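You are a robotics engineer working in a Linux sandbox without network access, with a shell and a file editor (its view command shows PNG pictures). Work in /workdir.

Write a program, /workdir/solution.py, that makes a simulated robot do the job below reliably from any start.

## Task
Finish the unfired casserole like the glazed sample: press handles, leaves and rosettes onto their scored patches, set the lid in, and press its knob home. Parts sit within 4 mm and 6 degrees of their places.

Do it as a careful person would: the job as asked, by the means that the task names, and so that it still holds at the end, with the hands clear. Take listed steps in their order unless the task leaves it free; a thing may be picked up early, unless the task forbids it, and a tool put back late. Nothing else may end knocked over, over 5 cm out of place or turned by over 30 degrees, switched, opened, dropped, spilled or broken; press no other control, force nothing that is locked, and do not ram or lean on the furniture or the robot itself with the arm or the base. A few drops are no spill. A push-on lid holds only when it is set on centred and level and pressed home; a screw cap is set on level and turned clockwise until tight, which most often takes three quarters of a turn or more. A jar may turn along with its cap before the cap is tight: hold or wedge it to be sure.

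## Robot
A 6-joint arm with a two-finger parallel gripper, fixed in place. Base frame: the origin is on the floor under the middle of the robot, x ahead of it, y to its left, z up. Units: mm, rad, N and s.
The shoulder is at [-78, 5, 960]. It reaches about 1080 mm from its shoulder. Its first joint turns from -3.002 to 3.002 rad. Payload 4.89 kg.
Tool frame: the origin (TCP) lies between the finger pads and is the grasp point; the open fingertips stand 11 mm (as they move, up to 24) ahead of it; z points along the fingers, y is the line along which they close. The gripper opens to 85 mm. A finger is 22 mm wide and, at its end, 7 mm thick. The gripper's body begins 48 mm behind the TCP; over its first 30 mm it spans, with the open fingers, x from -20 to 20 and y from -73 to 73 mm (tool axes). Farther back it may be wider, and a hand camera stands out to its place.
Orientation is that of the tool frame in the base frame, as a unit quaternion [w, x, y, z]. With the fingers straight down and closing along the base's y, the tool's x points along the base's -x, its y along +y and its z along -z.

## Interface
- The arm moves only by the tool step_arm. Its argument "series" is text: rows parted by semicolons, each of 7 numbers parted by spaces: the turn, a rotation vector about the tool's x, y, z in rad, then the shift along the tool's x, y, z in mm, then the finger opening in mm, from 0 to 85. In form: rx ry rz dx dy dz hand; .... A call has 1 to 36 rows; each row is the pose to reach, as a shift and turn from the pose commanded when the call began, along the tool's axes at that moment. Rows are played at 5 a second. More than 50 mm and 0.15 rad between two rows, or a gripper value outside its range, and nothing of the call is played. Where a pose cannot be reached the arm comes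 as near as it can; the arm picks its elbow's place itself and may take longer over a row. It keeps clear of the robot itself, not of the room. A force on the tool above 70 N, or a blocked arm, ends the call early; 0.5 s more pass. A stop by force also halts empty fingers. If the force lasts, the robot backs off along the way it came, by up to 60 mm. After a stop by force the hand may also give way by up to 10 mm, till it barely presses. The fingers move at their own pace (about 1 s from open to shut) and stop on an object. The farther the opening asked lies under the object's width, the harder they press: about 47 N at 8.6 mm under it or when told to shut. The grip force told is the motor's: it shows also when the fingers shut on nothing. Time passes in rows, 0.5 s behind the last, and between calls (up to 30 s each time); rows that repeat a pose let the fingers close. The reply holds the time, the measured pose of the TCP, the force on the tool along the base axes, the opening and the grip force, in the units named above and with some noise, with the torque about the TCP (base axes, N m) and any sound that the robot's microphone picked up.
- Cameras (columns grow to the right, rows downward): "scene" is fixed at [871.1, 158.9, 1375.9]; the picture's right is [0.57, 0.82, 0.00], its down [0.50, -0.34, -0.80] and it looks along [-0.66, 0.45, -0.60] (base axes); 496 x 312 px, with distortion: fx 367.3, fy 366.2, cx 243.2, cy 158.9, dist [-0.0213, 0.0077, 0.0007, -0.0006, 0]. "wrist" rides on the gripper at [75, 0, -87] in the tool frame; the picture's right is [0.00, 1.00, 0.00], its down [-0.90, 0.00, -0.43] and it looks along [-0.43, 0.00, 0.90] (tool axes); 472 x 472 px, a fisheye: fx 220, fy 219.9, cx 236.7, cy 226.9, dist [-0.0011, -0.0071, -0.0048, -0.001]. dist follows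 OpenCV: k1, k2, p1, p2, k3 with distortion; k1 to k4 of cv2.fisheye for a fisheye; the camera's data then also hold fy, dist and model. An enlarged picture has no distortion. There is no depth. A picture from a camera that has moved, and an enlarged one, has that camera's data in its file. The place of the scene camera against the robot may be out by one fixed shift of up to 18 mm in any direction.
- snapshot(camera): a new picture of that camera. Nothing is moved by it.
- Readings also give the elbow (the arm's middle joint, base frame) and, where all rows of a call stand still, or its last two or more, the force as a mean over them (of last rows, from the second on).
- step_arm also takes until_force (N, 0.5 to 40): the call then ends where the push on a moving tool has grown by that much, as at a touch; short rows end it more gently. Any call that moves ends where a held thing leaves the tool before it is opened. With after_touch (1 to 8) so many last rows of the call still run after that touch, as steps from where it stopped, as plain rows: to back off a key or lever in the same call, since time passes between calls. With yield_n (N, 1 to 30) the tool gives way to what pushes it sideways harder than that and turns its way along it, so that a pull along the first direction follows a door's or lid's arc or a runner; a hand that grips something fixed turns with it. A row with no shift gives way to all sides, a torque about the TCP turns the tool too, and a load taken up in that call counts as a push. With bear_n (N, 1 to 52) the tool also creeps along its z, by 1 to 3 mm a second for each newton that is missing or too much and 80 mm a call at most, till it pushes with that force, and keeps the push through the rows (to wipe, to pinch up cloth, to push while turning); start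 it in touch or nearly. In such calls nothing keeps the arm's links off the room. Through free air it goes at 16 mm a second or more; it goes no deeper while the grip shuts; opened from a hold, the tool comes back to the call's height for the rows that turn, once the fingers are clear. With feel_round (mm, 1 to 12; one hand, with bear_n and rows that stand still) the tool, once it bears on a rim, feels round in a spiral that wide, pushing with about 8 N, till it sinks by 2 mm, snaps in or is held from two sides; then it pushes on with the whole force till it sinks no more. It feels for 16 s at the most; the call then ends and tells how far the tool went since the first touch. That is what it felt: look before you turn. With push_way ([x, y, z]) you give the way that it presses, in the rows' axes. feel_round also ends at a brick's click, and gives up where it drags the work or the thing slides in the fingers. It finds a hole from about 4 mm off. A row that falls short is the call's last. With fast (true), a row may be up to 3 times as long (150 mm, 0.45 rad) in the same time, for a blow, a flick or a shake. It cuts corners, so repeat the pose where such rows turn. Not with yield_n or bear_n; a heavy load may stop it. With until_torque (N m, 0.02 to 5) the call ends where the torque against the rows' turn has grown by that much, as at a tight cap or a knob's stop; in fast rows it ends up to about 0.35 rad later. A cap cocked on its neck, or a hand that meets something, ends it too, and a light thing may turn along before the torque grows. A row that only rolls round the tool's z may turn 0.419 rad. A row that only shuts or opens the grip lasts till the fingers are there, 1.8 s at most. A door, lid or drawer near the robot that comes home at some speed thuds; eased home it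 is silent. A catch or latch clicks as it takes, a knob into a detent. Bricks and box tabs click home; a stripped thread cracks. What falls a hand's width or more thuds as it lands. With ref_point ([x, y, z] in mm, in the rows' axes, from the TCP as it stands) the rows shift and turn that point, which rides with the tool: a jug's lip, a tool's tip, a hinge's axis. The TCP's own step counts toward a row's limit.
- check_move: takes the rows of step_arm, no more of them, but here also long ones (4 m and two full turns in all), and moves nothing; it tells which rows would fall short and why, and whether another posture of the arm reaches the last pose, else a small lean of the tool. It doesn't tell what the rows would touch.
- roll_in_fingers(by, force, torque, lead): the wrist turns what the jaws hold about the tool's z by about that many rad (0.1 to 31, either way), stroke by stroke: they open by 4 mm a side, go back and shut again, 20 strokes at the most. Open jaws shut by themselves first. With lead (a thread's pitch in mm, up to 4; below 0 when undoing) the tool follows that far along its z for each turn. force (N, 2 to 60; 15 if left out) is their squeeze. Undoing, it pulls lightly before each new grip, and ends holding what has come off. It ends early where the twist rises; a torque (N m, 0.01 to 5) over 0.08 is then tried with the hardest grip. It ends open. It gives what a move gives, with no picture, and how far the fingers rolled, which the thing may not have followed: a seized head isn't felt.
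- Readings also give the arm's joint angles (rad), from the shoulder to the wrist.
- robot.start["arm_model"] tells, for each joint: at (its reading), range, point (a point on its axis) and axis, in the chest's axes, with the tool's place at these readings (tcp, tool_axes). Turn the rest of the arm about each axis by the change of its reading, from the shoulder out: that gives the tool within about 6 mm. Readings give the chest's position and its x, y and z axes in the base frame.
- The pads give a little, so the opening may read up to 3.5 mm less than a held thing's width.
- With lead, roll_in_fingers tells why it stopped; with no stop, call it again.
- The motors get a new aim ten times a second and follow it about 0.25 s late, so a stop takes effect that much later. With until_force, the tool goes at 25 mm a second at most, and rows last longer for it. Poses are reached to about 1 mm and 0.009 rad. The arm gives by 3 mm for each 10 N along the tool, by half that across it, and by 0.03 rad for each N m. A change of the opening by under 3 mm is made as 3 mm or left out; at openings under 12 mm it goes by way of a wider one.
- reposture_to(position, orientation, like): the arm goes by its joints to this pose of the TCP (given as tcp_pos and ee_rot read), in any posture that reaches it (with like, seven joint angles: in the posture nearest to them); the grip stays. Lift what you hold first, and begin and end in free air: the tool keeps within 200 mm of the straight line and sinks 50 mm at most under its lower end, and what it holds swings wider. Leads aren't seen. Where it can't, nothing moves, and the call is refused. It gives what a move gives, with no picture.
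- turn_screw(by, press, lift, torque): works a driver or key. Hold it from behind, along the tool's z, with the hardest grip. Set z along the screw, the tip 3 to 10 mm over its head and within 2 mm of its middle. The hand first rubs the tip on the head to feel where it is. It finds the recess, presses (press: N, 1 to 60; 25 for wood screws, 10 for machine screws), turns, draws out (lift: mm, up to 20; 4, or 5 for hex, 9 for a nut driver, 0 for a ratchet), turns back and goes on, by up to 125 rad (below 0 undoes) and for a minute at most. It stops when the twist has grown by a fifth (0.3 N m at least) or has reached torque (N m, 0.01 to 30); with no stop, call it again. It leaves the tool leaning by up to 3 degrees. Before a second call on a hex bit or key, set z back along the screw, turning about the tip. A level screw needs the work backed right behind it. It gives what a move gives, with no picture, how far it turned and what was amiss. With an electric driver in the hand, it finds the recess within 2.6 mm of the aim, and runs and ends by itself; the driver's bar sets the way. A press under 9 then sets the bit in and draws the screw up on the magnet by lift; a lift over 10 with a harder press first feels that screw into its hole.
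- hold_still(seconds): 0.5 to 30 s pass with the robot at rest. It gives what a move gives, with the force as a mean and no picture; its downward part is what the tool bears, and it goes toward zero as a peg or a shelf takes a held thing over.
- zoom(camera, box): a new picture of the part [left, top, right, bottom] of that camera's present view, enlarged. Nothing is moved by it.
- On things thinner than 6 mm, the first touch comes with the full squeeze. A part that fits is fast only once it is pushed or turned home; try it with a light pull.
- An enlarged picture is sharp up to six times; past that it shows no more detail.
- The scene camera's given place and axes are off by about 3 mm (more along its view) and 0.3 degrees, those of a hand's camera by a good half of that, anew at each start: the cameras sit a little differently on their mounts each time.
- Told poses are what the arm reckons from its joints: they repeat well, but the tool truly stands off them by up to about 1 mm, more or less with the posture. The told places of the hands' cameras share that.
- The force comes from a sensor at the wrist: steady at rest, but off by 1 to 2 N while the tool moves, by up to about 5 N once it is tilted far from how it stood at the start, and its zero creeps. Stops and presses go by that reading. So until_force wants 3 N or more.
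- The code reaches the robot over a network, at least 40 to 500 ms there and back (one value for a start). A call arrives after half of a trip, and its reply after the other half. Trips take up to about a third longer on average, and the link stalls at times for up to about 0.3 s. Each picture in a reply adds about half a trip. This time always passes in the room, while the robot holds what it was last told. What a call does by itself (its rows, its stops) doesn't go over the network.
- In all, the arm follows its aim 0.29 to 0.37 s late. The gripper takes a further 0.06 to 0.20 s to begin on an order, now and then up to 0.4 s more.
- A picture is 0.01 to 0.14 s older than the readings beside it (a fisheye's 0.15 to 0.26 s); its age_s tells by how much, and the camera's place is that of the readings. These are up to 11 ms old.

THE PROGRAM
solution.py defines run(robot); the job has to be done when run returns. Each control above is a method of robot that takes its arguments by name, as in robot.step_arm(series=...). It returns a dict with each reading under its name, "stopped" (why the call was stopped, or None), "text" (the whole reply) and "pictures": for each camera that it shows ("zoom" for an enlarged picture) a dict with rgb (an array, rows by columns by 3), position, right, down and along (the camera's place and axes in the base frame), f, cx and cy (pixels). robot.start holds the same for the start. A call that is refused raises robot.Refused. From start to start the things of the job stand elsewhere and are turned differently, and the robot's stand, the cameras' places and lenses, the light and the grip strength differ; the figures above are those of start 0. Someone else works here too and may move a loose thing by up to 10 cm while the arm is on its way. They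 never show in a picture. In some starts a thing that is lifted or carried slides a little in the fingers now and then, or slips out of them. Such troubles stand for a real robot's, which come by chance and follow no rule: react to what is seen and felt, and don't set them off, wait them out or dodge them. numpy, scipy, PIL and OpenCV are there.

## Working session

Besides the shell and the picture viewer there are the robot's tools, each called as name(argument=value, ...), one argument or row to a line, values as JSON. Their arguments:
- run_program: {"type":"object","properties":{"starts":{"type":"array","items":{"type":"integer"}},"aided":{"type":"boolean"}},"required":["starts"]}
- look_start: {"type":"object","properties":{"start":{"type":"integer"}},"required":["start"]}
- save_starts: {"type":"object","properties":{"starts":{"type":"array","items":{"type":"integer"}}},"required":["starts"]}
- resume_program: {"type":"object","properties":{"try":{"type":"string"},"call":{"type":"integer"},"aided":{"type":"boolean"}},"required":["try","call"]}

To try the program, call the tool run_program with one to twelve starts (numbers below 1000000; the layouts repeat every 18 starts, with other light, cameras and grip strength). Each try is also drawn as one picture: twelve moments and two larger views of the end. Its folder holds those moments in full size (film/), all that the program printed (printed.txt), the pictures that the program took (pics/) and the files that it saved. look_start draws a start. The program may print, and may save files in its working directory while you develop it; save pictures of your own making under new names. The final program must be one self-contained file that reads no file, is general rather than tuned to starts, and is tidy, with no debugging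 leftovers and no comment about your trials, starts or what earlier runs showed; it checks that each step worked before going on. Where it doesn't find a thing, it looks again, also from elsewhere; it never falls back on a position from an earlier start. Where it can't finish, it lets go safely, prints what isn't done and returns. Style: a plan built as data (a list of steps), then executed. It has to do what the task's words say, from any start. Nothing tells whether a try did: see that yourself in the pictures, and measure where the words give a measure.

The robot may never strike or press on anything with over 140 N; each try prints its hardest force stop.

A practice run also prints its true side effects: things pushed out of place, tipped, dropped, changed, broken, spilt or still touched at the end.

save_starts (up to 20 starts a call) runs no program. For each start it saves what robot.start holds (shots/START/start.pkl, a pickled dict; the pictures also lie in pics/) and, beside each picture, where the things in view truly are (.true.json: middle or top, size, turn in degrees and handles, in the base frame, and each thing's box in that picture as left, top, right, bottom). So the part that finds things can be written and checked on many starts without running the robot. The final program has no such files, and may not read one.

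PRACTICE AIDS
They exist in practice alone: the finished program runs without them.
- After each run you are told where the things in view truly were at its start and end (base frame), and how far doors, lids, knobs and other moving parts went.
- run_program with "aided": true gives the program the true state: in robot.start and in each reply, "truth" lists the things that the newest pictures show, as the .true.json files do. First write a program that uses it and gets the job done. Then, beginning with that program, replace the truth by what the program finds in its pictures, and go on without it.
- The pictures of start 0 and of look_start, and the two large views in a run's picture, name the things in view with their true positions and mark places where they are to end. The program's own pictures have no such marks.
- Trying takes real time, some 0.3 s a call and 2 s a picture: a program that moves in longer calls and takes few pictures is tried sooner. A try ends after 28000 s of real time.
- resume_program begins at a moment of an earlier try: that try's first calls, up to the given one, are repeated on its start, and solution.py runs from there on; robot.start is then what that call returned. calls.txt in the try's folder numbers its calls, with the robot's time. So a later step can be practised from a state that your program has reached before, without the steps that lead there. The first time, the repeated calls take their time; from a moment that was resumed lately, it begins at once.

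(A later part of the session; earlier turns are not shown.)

View /workdir/runs/077_start101/film.png

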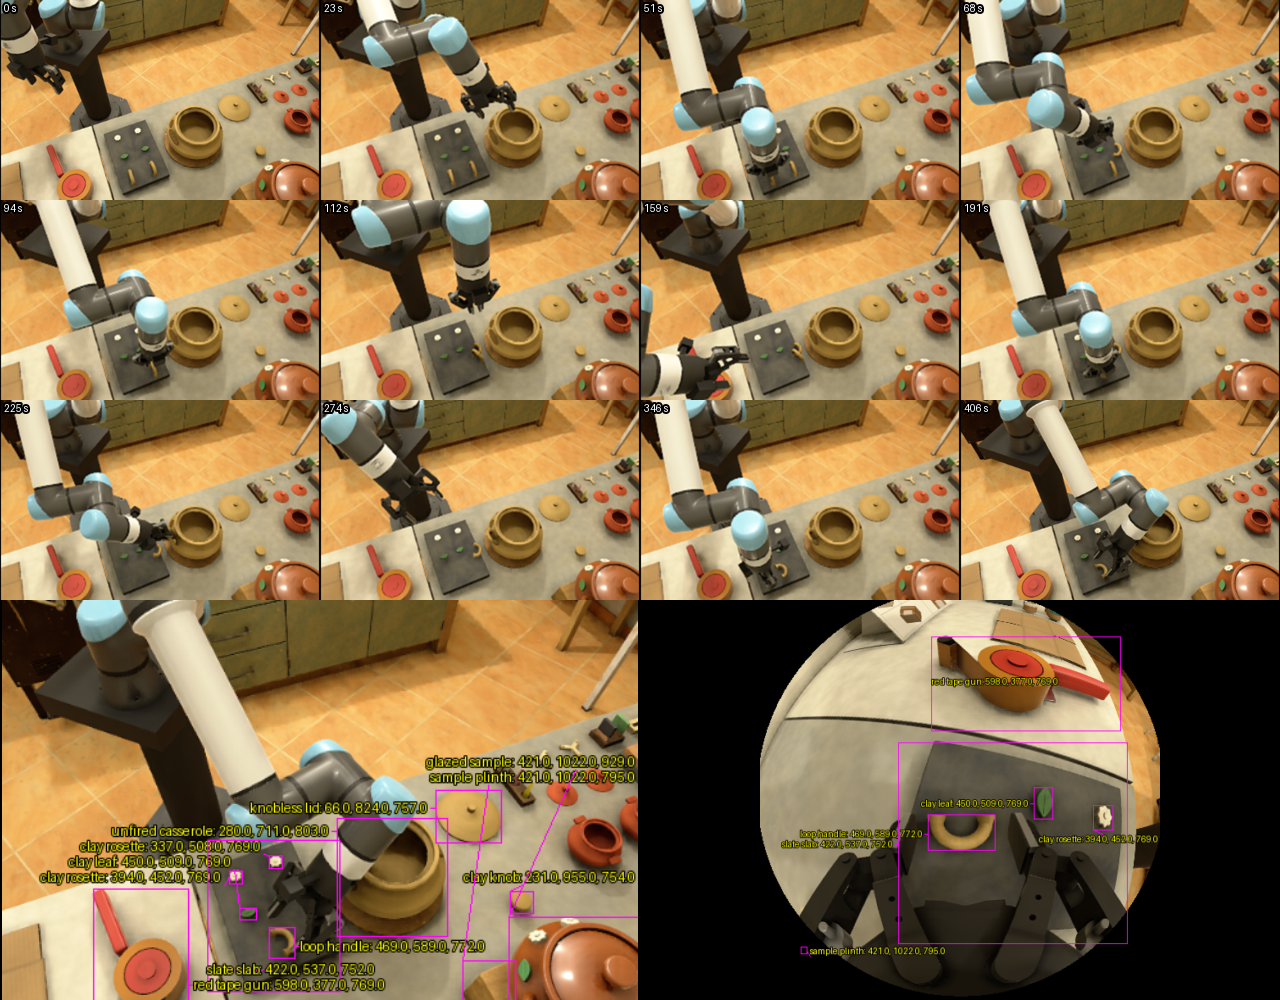

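```bash
cd /workdir && cat build.sh && wc -l src/*.py && cat src/a_base.py src/b_shapes.py
```

```text
#!/bin/bash
# build.sh dev | final
cd /workdir
if [ "$1" = final ]; then cat src/a_base.py src/b_shapes.py src/c_sight.py src/d_job.py | grep -v '#D$' > solution.py
else cat src/a_base.py src/b_shapes.py src/c_sight.py src/d_job.py dev/tail.py > solution.py; fi
python -c "import ast;ast.parse(open('solution.py').read())" && wc -l solution.py
  243 src/a_base.py
  148 src/b_shapes.py
  246 src/c_sight.py
  778 src/d_job.py
 1415 total
"""Finish the unfired casserole: press on handles, leaves and rosettes, set the lid in, press its knob home.

Lengths are in mm, angles in rad unless said otherwise, and poses are 4 x 4 matrices in the base frame.
"""
from contextlib import suppress
from dataclasses import dataclass, replace
from itertools import islice, product

import cv2
import numpy as np
from scipy import ndimage
from scipy.spatial.transform import Rotation

# ---------------------------------------------------------------- geometry

UP = np.array([0.0, 0.0, 1.0])
inv = np.linalg.inv
norm = np.linalg.norm
rad = np.radians


def unit(v):
    v = np.asarray(v, float)
    return v / norm(v, axis=-1, keepdims=True)


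def level(angle):
    """Level unit vector(s) with this bearing."""
    return np.stack([np.cos(angle), np.sin(angle), np.zeros_like(angle, float)], -1)


def bearing(v):
    return np.arctan2(v[1], v[0])


def wrap(angle, period=2 * np.pi):
    return (angle + period / 2) % period - period / 2


def pose(place=(0, 0, 0), turn=(0, 0, 0)):
    T = np.eye(4)
    T[:3, :3], T[:3, 3] = Rotation.from_rotvec(turn).as_matrix(), place
    return T


def frame(place, z, x):
    """The pose at place with this z axis, and its x axis as near to x as can be."""
    z = unit(z)
    y = unit(np.cross(z, x))
    T = pose(place)
    T[:3, :3] = np.column_stack([np.cross(y, z), y, z])
    return T


def moved(T, shift):
    return pose(shift) @ T


def at_height(T, z):
    return moved(T, UP * (z - T[2, 3]))


def apply(T, points):
    return np.asarray(points) @ T[:3, :3].T + T[:3, 3]


def turn_of(T):
    return Rotation.from_matrix(T[:3, :3]).as_rotvec()


# ---------------------------------------------------------------- arm

BENCH = 740
CLEAR_HEIGHT = BENCH + 315


class Trouble(Exception):
    """A step did not work out; it may be tried again."""


class Slipped(Trouble):
    """The held thing has left the fingers."""


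class OutOfReach(Trouble):
    """The arm cannot get to a pose."""


class Lost(Trouble):
    """A thing is nowhere to be seen."""


class Arm:
    """Moves the tool through poses, and knows which poses it can reach."""

    def __init__(self, robot):
        self.robot = robot
        start, model = robot.start, robot.start["arm_model"]
        chest = pose(start["chest position"])
        chest[:3, :3] = np.transpose(start["chest axes"])
        self.joints = [i for i, axis in enumerate(model["axis"]) if norm(axis) > 0.5]
        self.zero = np.array(model["at"])[self.joints]
        self.limits = np.array(model["range"])[self.joints]
        self.points = apply(chest, model["point"])[self.joints]
        self.axes = unit(np.array(model["axis"])[self.joints] @ chest[:3, :3].T)
        self.home = chest @ frame(model["tcp"], model["tool_axes"][2], model["tool_axes"][0])
        self.read(start)
        self.aim, self.hand, self.rest = self.tool, 85.0, self.force

    def read(self, reply):
        w, x, y, z = reply["ee_rot"]
        self.tool = pose(reply["tcp_pos"], Rotation.from_quat([x, y, z, w]).as_rotvec())
        self.angles = np.array(reply["joint angles"])[self.joints]
        self.force = np.array(reply.get("mean force", reply["force"]))
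        self.width, self.squeeze = reply["grip_width"], reply["finger_force"]

    def outward(self, place):
        """The level direction from the robot to a place."""
        return level(bearing(place - self.points[0]))

    def forward(self, angles):
        """The tool's pose at these joint angles, and its Jacobian."""
        T, axes, points = np.eye(4), [], []
        for axis, point, angle in zip(self.axes, self.points, angles - self.zero):
            axes.append(T[:3, :3] @ axis)
            points.append(apply(T, point))
            T = T @ pose(point, axis * angle) @ pose(-point)
        T = T @ self.home
        return T, np.hstack([np.cross(axes, T[:3, 3] - points), 300 * np.array(axes)]).T

    def solve(self, goal, spare=0.02):
        """Joint angles for a pose in the arm's present posture, with some roll of the wrist to spare; or None."""
        angles = self.angles.copy()
        for _ in range(50):
            T, jacobian = self.forward(angles)
            error = np.r_[goal[:3, 3] - T[:3, 3], 300 * turn_of(goal @ inv(T))]
            if norm(error) < 0.3:
                angles[-1] = wrap(angles[-1])
                return angles if abs(angles[-1]) < self.limits[-1, 1] - spare else None
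            step = np.linalg.solve(jacobian.T @ jacobian + 25 * np.eye(6), jacobian.T @ error)
            angles += step / max(1, abs(step).max() / 0.35)
            angles[:-1] = np.clip(angles[:-1], *self.limits[:-1].T)
        return None

    def reaches(self, *goals, spare=15):
        """Whether all these poses can be reached, with some reach to spare."""
        return all(self.solve(moved(T, self.outward(T[:3, 3]) * extra), 0.3) is not None
                   for T in goals for extra in (spare, 0))

    def play(self, poses, hand=None, **options):
        """One step_arm call through these poses, with one opening or one for each; gives its reply."""
        openings = np.broadcast_to(self.hand if hand is None else hand, len(poses))
        steps = [inv(self.aim) @ T for T in poses]
        rows = (" ".join(f"{v:.4f}" for v in (*turn_of(S), *S[:3, 3], opening)) for S, opening in zip(steps, openings))
        reply = self.robot.step_arm(series=";".join(rows), **options)
        self.read(reply)
        self.aim, self.hand = self.tool if reply["stopped"] or "bear_n" in options else poses[-1], openings[-1]
        if "left the tool" in (reply["stopped"] or ""):
            raise Slipped("it slipped out of the fingers")
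        return reply

    def still(self, rows=4, hand=None, **options):
        return self.play([self.aim] * rows, hand, **options)

    def path(self, goals, step):
        """Rows along straight lines through the goals; wide turns go the way that the joints allow."""
        rows, last, angles = [], self.aim, self.angles
        for goal in goals:
            turn = turn_of(inv(last) @ goal)
            count = int(np.ceil(max(norm(goal[:3, 3] - last[:3, 3]) / step, norm(turn) / 0.12, 1)))
            ends = self.solve(goal)
            if ends is None and count > 4:
                raise OutOfReach("a pose is out of reach")
            ends = angles if ends is None else ends
            by_joints = abs(ends - angles).max() > 0.4
            if by_joints:
                count = max(count, int(np.ceil(abs(ends - angles).sum() / 0.1)))
            for share in np.arange(1, count) / count:
                T = self.forward(angles + (ends - angles) * share)[0] if by_joints else last @ pose(turn=turn * share)
                T[:3, 3] = last[:3, 3] + (goal[:3, 3] - last[:3, 3]) * share
                rows.append(T)
            rows.append(goal)
            last, angles = goal, ends
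        return rows

    def move(self, *goals, hand=None, step=40, touch=None):
        """Go through the goals. With touch (N) it stops at a contact, and tells whether there was one."""
        rows = self.path(goals, step) + [goals[-1]]
        options = {"until_force": touch} if touch else {}
        for first in range(0, len(rows), 36):
            stopped = self.play(rows[first:first + 36], hand, **options)["stopped"]
            if stopped and touch:
                return True
            if stopped:
                raise Trouble(f"the arm was stopped: {stopped}")
        miss = self.tool[:3, 3] - self.aim[:3, 3]
        if norm(miss) > 6:
            self.aim = self.tool
            raise OutOfReach("the arm fell short")
        self.aim = moved(self.aim, miss / 2)
        return False

    def travel(self, goal, hand=None):
        """Go to a pose by way of a height that clears everything on the bench."""
        self.move(self.above(self.aim), self.above(goal), goal, hand=hand)

    def above(self, T):
        """A pose over T at the travelling height, drawn in toward the robot as far as its reach demands."""
        raised = at_height(T, max(T[2, 3], CLEAR_HEIGHT))
        options = (moved(raised, -pull * self.outward(T[:3, 3])) for pull in range(0, 200, 20))
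        return next((option for option in options if self.reaches(option, spare=5)), T)

    def withdraw(self, shift):
        """Take the opened fingers off a thing, which may be told as the thing leaving them."""
        goal = moved(self.aim, shift)
        with suppress(OutOfReach):
            try:
                self.move(goal, step=15)
            except Slipped:
                self.move(goal, step=15)

    def feel(self, way, depth, force, step):
        """Go this way, by depth at most, till the tool bears lightly on something; gives the pose of the touch."""
        self.still(3)
        self.rest, goal = self.force, moved(self.aim, way * depth)
        while self.move(goal, step=step, touch=force):
            touch = self.aim
            self.play([moved(touch, way)] * 3)
            if self.push(way) > 1:
                return touch
            if (goal - self.aim)[:3, 3] @ way < 0:
                break
        raise Trouble("it met nothing where it was to touch")

    def push(self, way):
        """How much harder the tool pushes this way than before it last felt for something."""
        return (self.rest - self.force) @ way

    def bear(self, way, force):
        """Creep on from a touch, by a few mm at most, till the tool pushes with this force."""
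        for _ in range(6):
            if self.push(way) < force:
                self.play([moved(self.aim, way / 2)] * 3)


# ---------------------------------------------------------------- shapes


class Shape:
    """A solid given by its signed distance function. Its origin is the middle of its foot."""

    def __init__(self, distance, radius, height, shell=1.5, tries=300000):
        self.distance, self.radius, self.height = distance, radius, height
        low, high = np.array([-radius, -radius, 0]) - shell, np.array([radius, radius, height]) + shell
        cloud = np.random.default_rng(0).uniform(low, high, (tries, 3))
        cloud = cloud[abs(distance(cloud) - 0.6 * shell) < 0.4 * shell]
        for _ in range(2):
            slope = np.stack([distance(cloud + d) - distance(cloud - d) for d in 0.1 * np.eye(3)], -1) / 0.2
            self.normals = unit(slope + 1e-9)
            self.points = cloud - self.normals * (distance(cloud) / (norm(slope, axis=1) + 1e-9))[:, None]
            cloud = self.points + self.normals * shell / 2

    def hides(self, points, eye):
        """Which points lie behind the solid, seen from eye."""
        rays = unit(eye - points)
        middle = ((UP * self.height / 2 - points) * rays).sum(1, keepdims=True)
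        first = np.maximum(middle - self.radius, 0)
        steps = first + np.linspace(0.1, 1, 24) ** 1.5 * np.maximum(middle + self.radius - first, 0)
        return self.distance(points[:, None] + rays[:, None] * steps[..., None]).min(1) < -0.3

    def grazed(self, eye):
        """Points where the line of sight grazes the solid, the truest first, and their outward directions."""
        slant = abs(np.einsum("ij,ij->i", self.normals, unit(self.points - eye)))
        chosen = np.flatnonzero(slant < 0.1)
        chosen = chosen[np.argsort(slant[chosen])]
        return self.points[chosen], self.normals[chosen]

    def outline(self, eye, spacing):
        """The grazed points that can be seen from eye, thinned out to this spacing."""
        points, normals = self.grazed(eye)
        cells = np.floor(unit(points - eye) * norm(eye) / spacing) @ (1, 1e4, 1e8)
        chosen = np.unique(cells, return_index=True)[1]
        chosen = chosen[~self.hides(points[chosen], eye)]
        return points[chosen], normals[chosen]

    def resting(self, degrees):
        """Its pose on a level top when it is tipped sideways by so much, with its top toward x."""
        T = pose(turn=(0, rad(degrees), 0)) @ pose(-UP * self.height / 2, UP * np.pi / 2)
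        return moved(T, -UP * apply(T, self.points)[:, 2].min())


def turned(profile, swell=lambda angle: 1):
    """Distance function of a profile (radius, height) swept round z; swell scales the radius by the bearing."""
    corners = np.array(profile, float)
    corners = np.vstack([corners, corners[::-1] * (-1, 1)])
    r, z = np.arange(0, corners[:, 0].max() + 8, 0.25), np.arange(-8, corners[:, 1].max() + 8, 0.25)
    grid = np.stack(np.meshgrid(r, z, indexing="ij"), -1)
    table, inside = np.full(grid.shape[:2], np.inf), np.zeros(grid.shape[:2], bool)
    for a, b in zip(corners, np.roll(corners, 1, 0)):
        share = np.clip((grid - a) @ (b - a) / ((b - a) @ (b - a)), 0, 1)
        table = np.minimum(table, norm(grid - a - share[..., None] * (b - a), axis=-1))
        if a[1] != b[1]:
            crossing = a[0] + (z - a[1]) * (b[0] - a[0]) / (b[1] - a[1])
            inside ^= ((a[1] > z) != (b[1] > z)) & (r[:, None] < crossing)
    table[inside] *= -1

    def distance(p):
        radius = np.hypot(p[..., 0], p[..., 1]) / swell(np.arctan2(p[..., 1], p[..., 0]))
        beyond = np.hypot(np.maximum(radius - r[-1], 0), p[..., 2] - np.clip(p[..., 2], z[0], z[-1]))
        return ndimage.map_coordinates(table, [4 * radius, 4 * (p[..., 2] - z[0])], order=1, mode="nearest") + beyond
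    return distance


HANDLE_FOOT = turned([(8.1, 0), (8, 1.5), (5.8, 9.5)])


def handle_distance(p):
    x, y, z = abs(p[..., 0]), p[..., 1], p[..., 2] - 3.5
    arch = np.sqrt((np.hypot(x, np.maximum(z, 0)) - 21.2) ** 2 + y ** 2 + np.minimum(z, 0) ** 2) - 5.8
    return np.minimum(np.maximum(arch, -p[..., 2]), HANDLE_FOOT(np.stack([x - 21.2, y, p[..., 2]], -1)))


def leaf_swell(angle):
    across = 10.2 * abs(np.sin(angle))
    return (np.hypot(across, 15.55) - across) / 8.4


def rosette_swell(angle):
    return 0.92 + 0.08 * np.cos(8 * angle)


def slab_distance(p):
    beyond = abs(p - UP * 12.5) - (83, 118, 10.5)
    return norm(np.maximum(beyond, 0), axis=-1) + np.minimum(beyond.max(-1), 0) - 2


SEAT = frame((87.3, 0, 93.3), (np.sin(rad(46)), 0, np.cos(rad(46))), (0, 1, 0))
PATCHES = {90: (33.4, 12), -90: (33.4, 12), 54: (17.6, 9.8), -54: (17.6, 9.8), 18: (13.5, 13.5), -18: (13.5, 13.5)}


def seat_on(pot, degrees):
    """The pose of a scored patch: z stands out of the pot's shoulder, x runs round the pot."""
    return pot @ pose(turn=UP * rad(degrees)) @ SEAT


class Pot(Shape):
    """The casserole on its bat. Its x axis points between the two round patches."""

    def __init__(self):
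        profile = [(108, 0), (110.2, 2.3), (110.2, 8.2), (68, 8.2), (80, 21), (87.4, 31), (94.3, 43), (99.4, 57),
                   (100.3, 65), (99.3, 76), (97.5, 80), (86.3, 92.3), (76, 102), (72, 112), (74, 117.6), (77.1, 118.9),
                   (78.4, 122), (77.1, 125.1), (74, 126.4), (71, 126.2), (69.2, 124), (68.7, 115.5), (59.8, 115),
                   (60, 110), (90, 75), (92, 55), (62, 15)]
        super().__init__(turned(profile), 110, 126, shell=3, tries=1200000)
        ring = level(np.linspace(0, 2 * np.pi, 120, endpoint=False))
        self.patches = [(seat_on(np.eye(4), degrees), ring * (a, b, 0) - 0.9 * UP, unit(ring * (b, a, 0)))
                        for degrees, (a, b) in PATCHES.items()]

    def grazed(self, eye):
        curves = [(apply(seat, points), normals @ seat[:3, :3].T) for seat, points, normals in self.patches
                  if unit(eye - seat[:3, 3]) @ seat[:3, 2] > 0.3]
        return tuple(map(np.vstack, zip(*curves, super().grazed(eye))))


HANDLE = Shape(handle_distance, 30, 31, tries=600000)
LEAF = Shape(turned([(7.4, 0), (8.4, 1.4), (8.4, 5.9), (7.5, 8.3)], leaf_swell), 17, 8.3, tries=100000)
ROSETTE = Shape(turned([(12.5, 0), (12.5, 5.8), (11.1, 7.6)], rosette_swell), 13, 8, tries=100000)
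LID = Shape(turned([(66.5, 0), (66.5, 5.2), (50, 13), (30, 20), (8, 23), (8, 33), (6.5, 35)]), 67, 35, shell=2.5, tries=600000)
KNOB = Shape(turned([(13, 0), (10.8, 2.9), (8.8, 9), (11.8, 12.7), (19.2, 17), (18.9, 23.2), (17.3, 25.6), (8, 28)]), 20, 28, tries=150000)
SLAB = Shape(slab_distance, 150, 25, shell=3)
POT = Pot()
POT_HULL = Shape(turned([(110, 0), (110, 8), (99, 76), (78, 125)]), 110, 126, shell=4, tries=100000)
VEIN = np.linspace((-10, 0, 8.3), (10, 0, 8.3), 40)
BOSS = 4.2 * level(np.linspace(0, 2 * np.pi, 40)) + 7.6 * UP
GALLERY = 60 * level(np.linspace(0, 2 * np.pi, 120)) + 115 * UP


def fingertips(opening):
    """How far the fingertips stand ahead of the TCP."""
    return np.interp(opening, (0, 25, 40, 60, 85), (24.3, 24.2, 23, 19.5, 11))


def hand_outline(opening):
    """Points round the gripper and its camera in the tool's frame, with a little to spare."""
    backs = np.r_[0:24:4, 24:130:8, 140:300:25]
    half_x = np.interp(backs, (32, 44, 105, 115), (11, 20, 23, 44))
    half_y = np.interp(backs, (0, 44, 100, 125), (opening / 2 + 7, opening / 2 + 33, 70, 44))
    inner_y = np.interp(backs, (50, 70), (opening / 2, 20))
    body = [np.column_stack([x * half_x, y, fingertips(opening) - backs])
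            for x in (-1, 0, 1) for y in (-half_y, -inner_y, inner_y, half_y)]
    return np.vstack([*body, *product((61, 81, 101), (-20, 0, 20), (-120, -80))])
```

```bash
cd /workdir && cat src/c_sight.py
```

```text
# ---------------------------------------------------------------- sight


def sample(image, pixels):
    """Image values at an array (..., 2) of pixel places; zero outside."""
    count = pixels.size // 2
    places = np.zeros((count // 1024 + 1, 1024, 2), np.float32)
    places.reshape(-1, 2)[:count] = pixels.reshape(-1, 2)
    values = cv2.remap(image, places, None, cv2.INTER_LINEAR).reshape(-1, *image.shape[2:])
    return values[:count].reshape(*pixels.shape[:-1], *image.shape[2:])


def blur(image, sigma):
    return cv2.GaussianBlur(image, (0, 0), sigma) if sigma else image


class View:
    """A picture of the hand camera, with the camera's pose and the hand's state."""

    def __init__(self, picture, tool, opening, mount):
        self.picture, self.tool, self.opening = picture, tool, opening
        self.camera = pose(picture["position"] + tool[:3, :3] @ mount)
        self.camera[:3, :3] = np.column_stack([picture["right"], picture["down"], picture["along"]])
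        self.eye = self.camera[:3, 3]
        red, green, blue = np.log(np.moveaxis(picture["rgb"].astype(np.float32), -1, 0) + 12)
        self.colour = np.dstack([green, red - green, green - blue])
        self.fields = {}

    def project(self, points):
        p, c = self.picture, (points - self.eye) @ self.camera[:3, :3]
        side = np.hypot(c[..., 0], c[..., 1]) + 1e-9
        if p.get("model") == "fisheye":
            angle = np.arctan2(side, c[..., 2])
            scale = angle * np.polyval([*p["dist"][::-1], 1], angle ** 2) / side
        else:
            scale = 1 / np.maximum(c[..., 2], 1e-3)
        return c[..., :2] * scale[..., None] * (p["f"], p.get("fy", p["f"])) + (p["cx"], p["cy"])

    def shows(self, points):
        """Which points are in the picture and not behind the gripper."""
        pixels, (rows, columns) = self.project(points), self.colour.shape[:2]
        inside = ((pixels > 4) & (pixels < (columns - 5, rows - 5))).all(-1)
        inside &= unit(points - self.eye) @ self.camera[:3, 2] > 0.45
        eye, ends = apply(inv(self.tool), self.eye), apply(inv(self.tool), points)
        for x in np.linspace(-12, 12, 5):
            share = (eye[0] - x) / np.maximum(eye[0] - ends[..., 0], 1e-3)
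            side = abs(eye[1] + share * (ends[..., 1] - eye[1])) - self.opening / 2
            back = fingertips(self.opening) + 1 - (eye[2] + share * (ends[..., 2] - eye[2]))
            inside &= (share > 1) | (back < 0) | ((back < 55) & ((side < -1) | (side > 10 + 0.7 * back)))
        return inside

    def edges(self, sigma):
        """The field of edges, evened in strength, as the cosine and sine of twice their direction."""
        if not self.fields:
            colour = blur(self.colour * np.float32((1, 2, 1.5)), 1.0)
            dy, dx = np.gradient(colour, axis=(0, 1))
            xx, yy, xy = (dx * dx).sum(-1), (dy * dy).sum(-1), (dx * dy).sum(-1)
            self.fields[0] = np.dstack([xx - yy, 2 * xy]) / (2 * blur(xx + yy, 3) + 0.012 ** 2)[..., None]
        if sigma not in self.fields:
            self.fields[sigma] = blur(self.fields[0], sigma)
        return self.fields[sigma]

    def paint(self, name, bench, shaded=False):
        """How well each pixel has the colour of this name, from 0 to 1, given the colour of the bench."""
        light, red, yellow = np.moveaxis(self.colour - np.float32(bench), -1, 0)
        grey = ramp(yellow, 0.25, 0.12) * ramp(abs(red), 0.22, 0.12)
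        return {"clay": ramp(yellow, 0.08, 0.28) * ramp(red, -0.06, 0.03) * ramp(red, 0.42, 0.3),
                "green": ramp(red, -0.06, -0.22),
                "white": grey if shaded else grey * ramp(light, -0.45, 0.3),
                "slate": grey * ramp(light, -0.25, -0.55) * ramp(light, -1.8, -1.3)}[name]

    def grain(self, place):
        """The size of a pixel at a place, in mm."""
        return norm(place - self.eye) / self.picture["f"]

    def outline(self, shape, T, covers=()):
        """The outline of a shape at pose T as seen here: points (shape's frame), pixels, outward directions."""
        eye = apply(inv(T), self.eye)
        points, normals = shape.outline(eye, 5 * self.grain(T[:3, 3]))
        seen = self.shows(apply(T, points))
        for other, place in covers:
            seen &= ~other.hides(apply(inv(place) @ T, points), apply(inv(place), self.eye))
        points, normals = points[seen], normals[seen]
        pixels = self.project(apply(T, points))
        along = self.project(apply(T, points + 0.1 * np.cross(normals, unit(points - eye)))) - pixels
        outward = self.project(apply(T, points + 0.1 * normals)) - pixels
        across = unit(along[:, ::-1] * (1, -1) + 1e-12)
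        return points, pixels, across * np.sign((across * outward).sum(1))[:, None]


def ramp(values, low, high):
    return np.clip((values - low) / (high - low), 0, 1)


def disc(centre, radius, step):
    """A level grid of places round centre."""
    marks = np.arange(-radius, radius + step / 2, step)
    grid = np.stack(np.meshgrid(marks, marks, [0]), -1).reshape(-1, 3)
    return centre + grid[norm(grid, axis=1) <= radius]


def search(view, shape, paint, stances, places, least=0.2):
    """Scores and poses (a stance at a place) where the paint fills the shape's outline and ends there, best first."""
    middles = places + apply(stances[0], UP * shape.height / 2)
    reach = int(shape.radius / view.grain(places.mean(0))) | 1
    places = places[view.shows(middles) & (sample(cv2.blur(paint, (reach, reach)), view.project(middles)) > 0.12)]
    tiles = np.floor(5 * unit(places - view.eye)) @ (1, 1e2, 1e4)
    scores = np.zeros((len(stances), len(places)))
    for tile in np.unique(tiles):
        here = places[tiles == tile]
        margin = max(1.5, shape.radius / 20, 1.3 * view.grain(here[0]))
        for row, stance in zip(scores, stances):
            points, normals = shape.outline(apply(inv(stance), view.eye - here.mean(0)), shape.radius / 5)
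            inner, outer = (sample(paint, view.project(here[:, None] + apply(stance, points + normals * side)))
                            for side in (-margin, margin))
            row[tiles == tile] = (inner - outer).mean(1)
    best, scores, found = scores.argmax(0), scores.max(0), []
    while scores.max(initial=0) > least and len(found) < 5:
        i = scores.argmax()
        found.append((scores[i], moved(stances[best[i]], places[i])))
        scores[norm(places - places[i], axis=1) < max(13, shape.radius / 3)] = 0
    return found


def bench_colour(view, centre):
    """The commonest colour among the lighter and greyer places round centre."""
    places = disc(centre, 330, 8)
    colours = sample(view.colour, view.project(places[view.shows(places)]))
    colours = colours[colours[:, 0] > np.percentile(colours[:, 0], 35)]
    tint = colours[:, 1] + colours[:, 2]
    colour = np.median(colours[tint < np.percentile(tint, 25) + 0.12], 0)
    for _ in range(3):
        colour = np.median(colours[norm((colours - colour) * (1, 3, 2), axis=1) < 0.25], 0)
    return colour


def doubled(directions):
    x, y = directions.T
    return np.float32(np.column_stack([x * x - y * y, 2 * x * y]))


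def fit(views, shape, guess, spread, covers=(), axes=None):
    """The pose near guess that best lays the shape's outline on the edges in the views.

    spread tells how far the guess may be out, along (mm) and about (degrees) the axes, which default to its own.
    """
    rng, scale = np.random.default_rng(0), np.r_[spread[:3], rad(spread[3:])]
    axes, freedoms = guess if axes is None else axes, np.diag(scale)[scale > 0]

    def placed(change):
        return axes @ pose(*np.split(change @ freedoms, 2)) @ inv(axes) @ guess

    def scorer(view, start, sigma):
        points, pixels, outward = view.outline(shape, placed(start), covers)
        slopes = [100 * (view.project(apply(placed(start + d), points)) - pixels) for d in 0.01 * np.eye(len(start))]
        return lambda changes: np.tensordot(
            sample(view.edges(sigma), pixels + np.tensordot(changes - start, slopes, 1)), doubled(outward))

    best, scatter, count = np.zeros(len(freedoms)), np.eye(len(freedoms)), 2000
    for sigma in (5, 2.5, 1.2, 0):
        scorers = [scorer(view, best, sigma) for view in views]
        for _ in range(3):
            changes = np.vstack([best, rng.multivariate_normal(best, scatter, count)])
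            scores = sum(score(changes) for score in scorers)
            elite = changes[np.argsort(0.01 * max(scores.max(), 1) * (changes ** 2).sum(1) - scores)[:20]]
            best, count = elite[0], 300
            scatter = 0.25 * scatter + (elite - best).T @ (elite - best) / len(elite)
    return placed(best)


def match(view, shape, T, covers=()):
    """The share of the shape's outline that lies on an edge."""
    _, pixels, outward = view.outline(shape, T, covers)
    near = pixels + outward * np.arange(-1, 2)[:, None, None]
    return ((sample(view.edges(0), near) * doubled(outward)).sum(-1).max(0) > 0.4).sum() / max(len(pixels), 20)


def filled(view, shape, T, paint, covers=()):
    """How well the paint fills the shape's outline."""
    _, pixels, outward = view.outline(shape, T, covers)
    return sample(paint, pixels - outward * 2.5 / view.grain(T[:3, 3])).sum() / max(len(pixels), 20)


def marked(view, T, line):
    """Whether a line on the thing at pose T is seen."""
    pixels = view.project(apply(T, line))
    along, shifts = unit(np.gradient(pixels, axis=0)), disc(np.zeros(3), 1.2, 0.2)[:, None, :2] / view.grain(T[:3, 3])
    view.picture.setdefault("log", {})["mark"] = -(sample(view.edges(1.2), pixels + shifts) * doubled(along)).sum(-1).mean(1).min()  #D
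    return (sample(view.edges(1.2), pixels + shifts) * doubled(along)).sum(-1).mean(1).min() < -0.22


def fit_in_gap(view, shape, guess, covers):
    """The pose, shifted level from guess, at which the shape stands out best from the dark gap round it."""
    points, _, outward = view.outline(shape, guess, covers)
    shifts, step = disc(np.zeros(3), 4, 0.2), outward * 0.6 / view.grain(guess[:3, 3])
    pixels, light = view.project(apply(guess, points) + shifts[:, None]), blur(view.colour[..., 0], 1)
    return moved(guess, shifts[(sample(light, pixels - step) - sample(light, pixels + step)).sum(1).argmax()])


def facing(view, pot, spots):
    """The pot, turned so that its scored patches and these spots (a paint and a place on it) lie as in the view."""
    rings = np.array([apply(seat, ring) for seat, ring, _ in POT.patches])

    def misfit(T):
        pixels = view.project(apply(T, rings))
        along = unit(np.roll(pixels, 1, 1) - np.roll(pixels, -1, 1)).reshape(-1, 2)
        painted = sum(sample(paint, view.project(apply(T, place))) for paint, place in spots)
        return (sample(view.edges(1.2), pixels.reshape(-1, 2)) * doubled(along)).sum() - 60 * painted
    return min((pot @ pose(turn=UP * angle) for angle in rad(np.arange(360))), key=misfit)


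class Eye:
    """Takes pictures with the hand camera. mount is how far the camera truly sits from its told place."""

    def __init__(self, robot, arm):
        self.robot, self.arm, self.mount = robot, arm, np.zeros(3)
        self.first = self.view(robot.start["pictures"]["wrist"])

    def view(self, picture):
        LOG.append(dict(picture, tool=self.arm.tool, w=self.arm.width, mount=self.mount, fits=[], tag=tag()))  #D
        picture["log"] = LOG[-1]  #D
        return View(picture, self.arm.tool, self.arm.width, self.mount)

    def whole(self):
        return self.view(self.robot.snapshot(camera="wrist")["pictures"]["wrist"])

    def zoom(self, place, radius):
        """An enlarged picture of what lies within radius of a place."""
        first = self.first
        place = apply(first.tool @ inv(self.arm.tool), place)
        half = np.clip(np.arctan(radius / norm(place - first.eye)) * first.picture["f"], 40, 200)
        middle = np.clip(first.project(place), half, np.array(first.colour.shape[1::-1]) - half)
        box = np.r_[middle - half, middle + half].astype(int).tolist()
        return self.view(self.robot.zoom(camera="wrist", box=box)["pictures"]["zoom"])

    def stand(self, place, distance, side=UP, x=None):
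        """A pose of the tool from which a place is seen from this side, or from as near to it as the arm reaches."""
        outward, offset = self.arm.outward(place), apply(inv(self.first.tool), self.first.eye)
        for lean in np.arange(0, 1, 0.15):
            back = unit(side - lean * outward)
            T = frame(place + back * distance, -back, -outward if x is None else x) @ pose(-offset)
            if self.arm.reaches(T):
                return T
        raise OutOfReach("a place to look from is out of reach")
```

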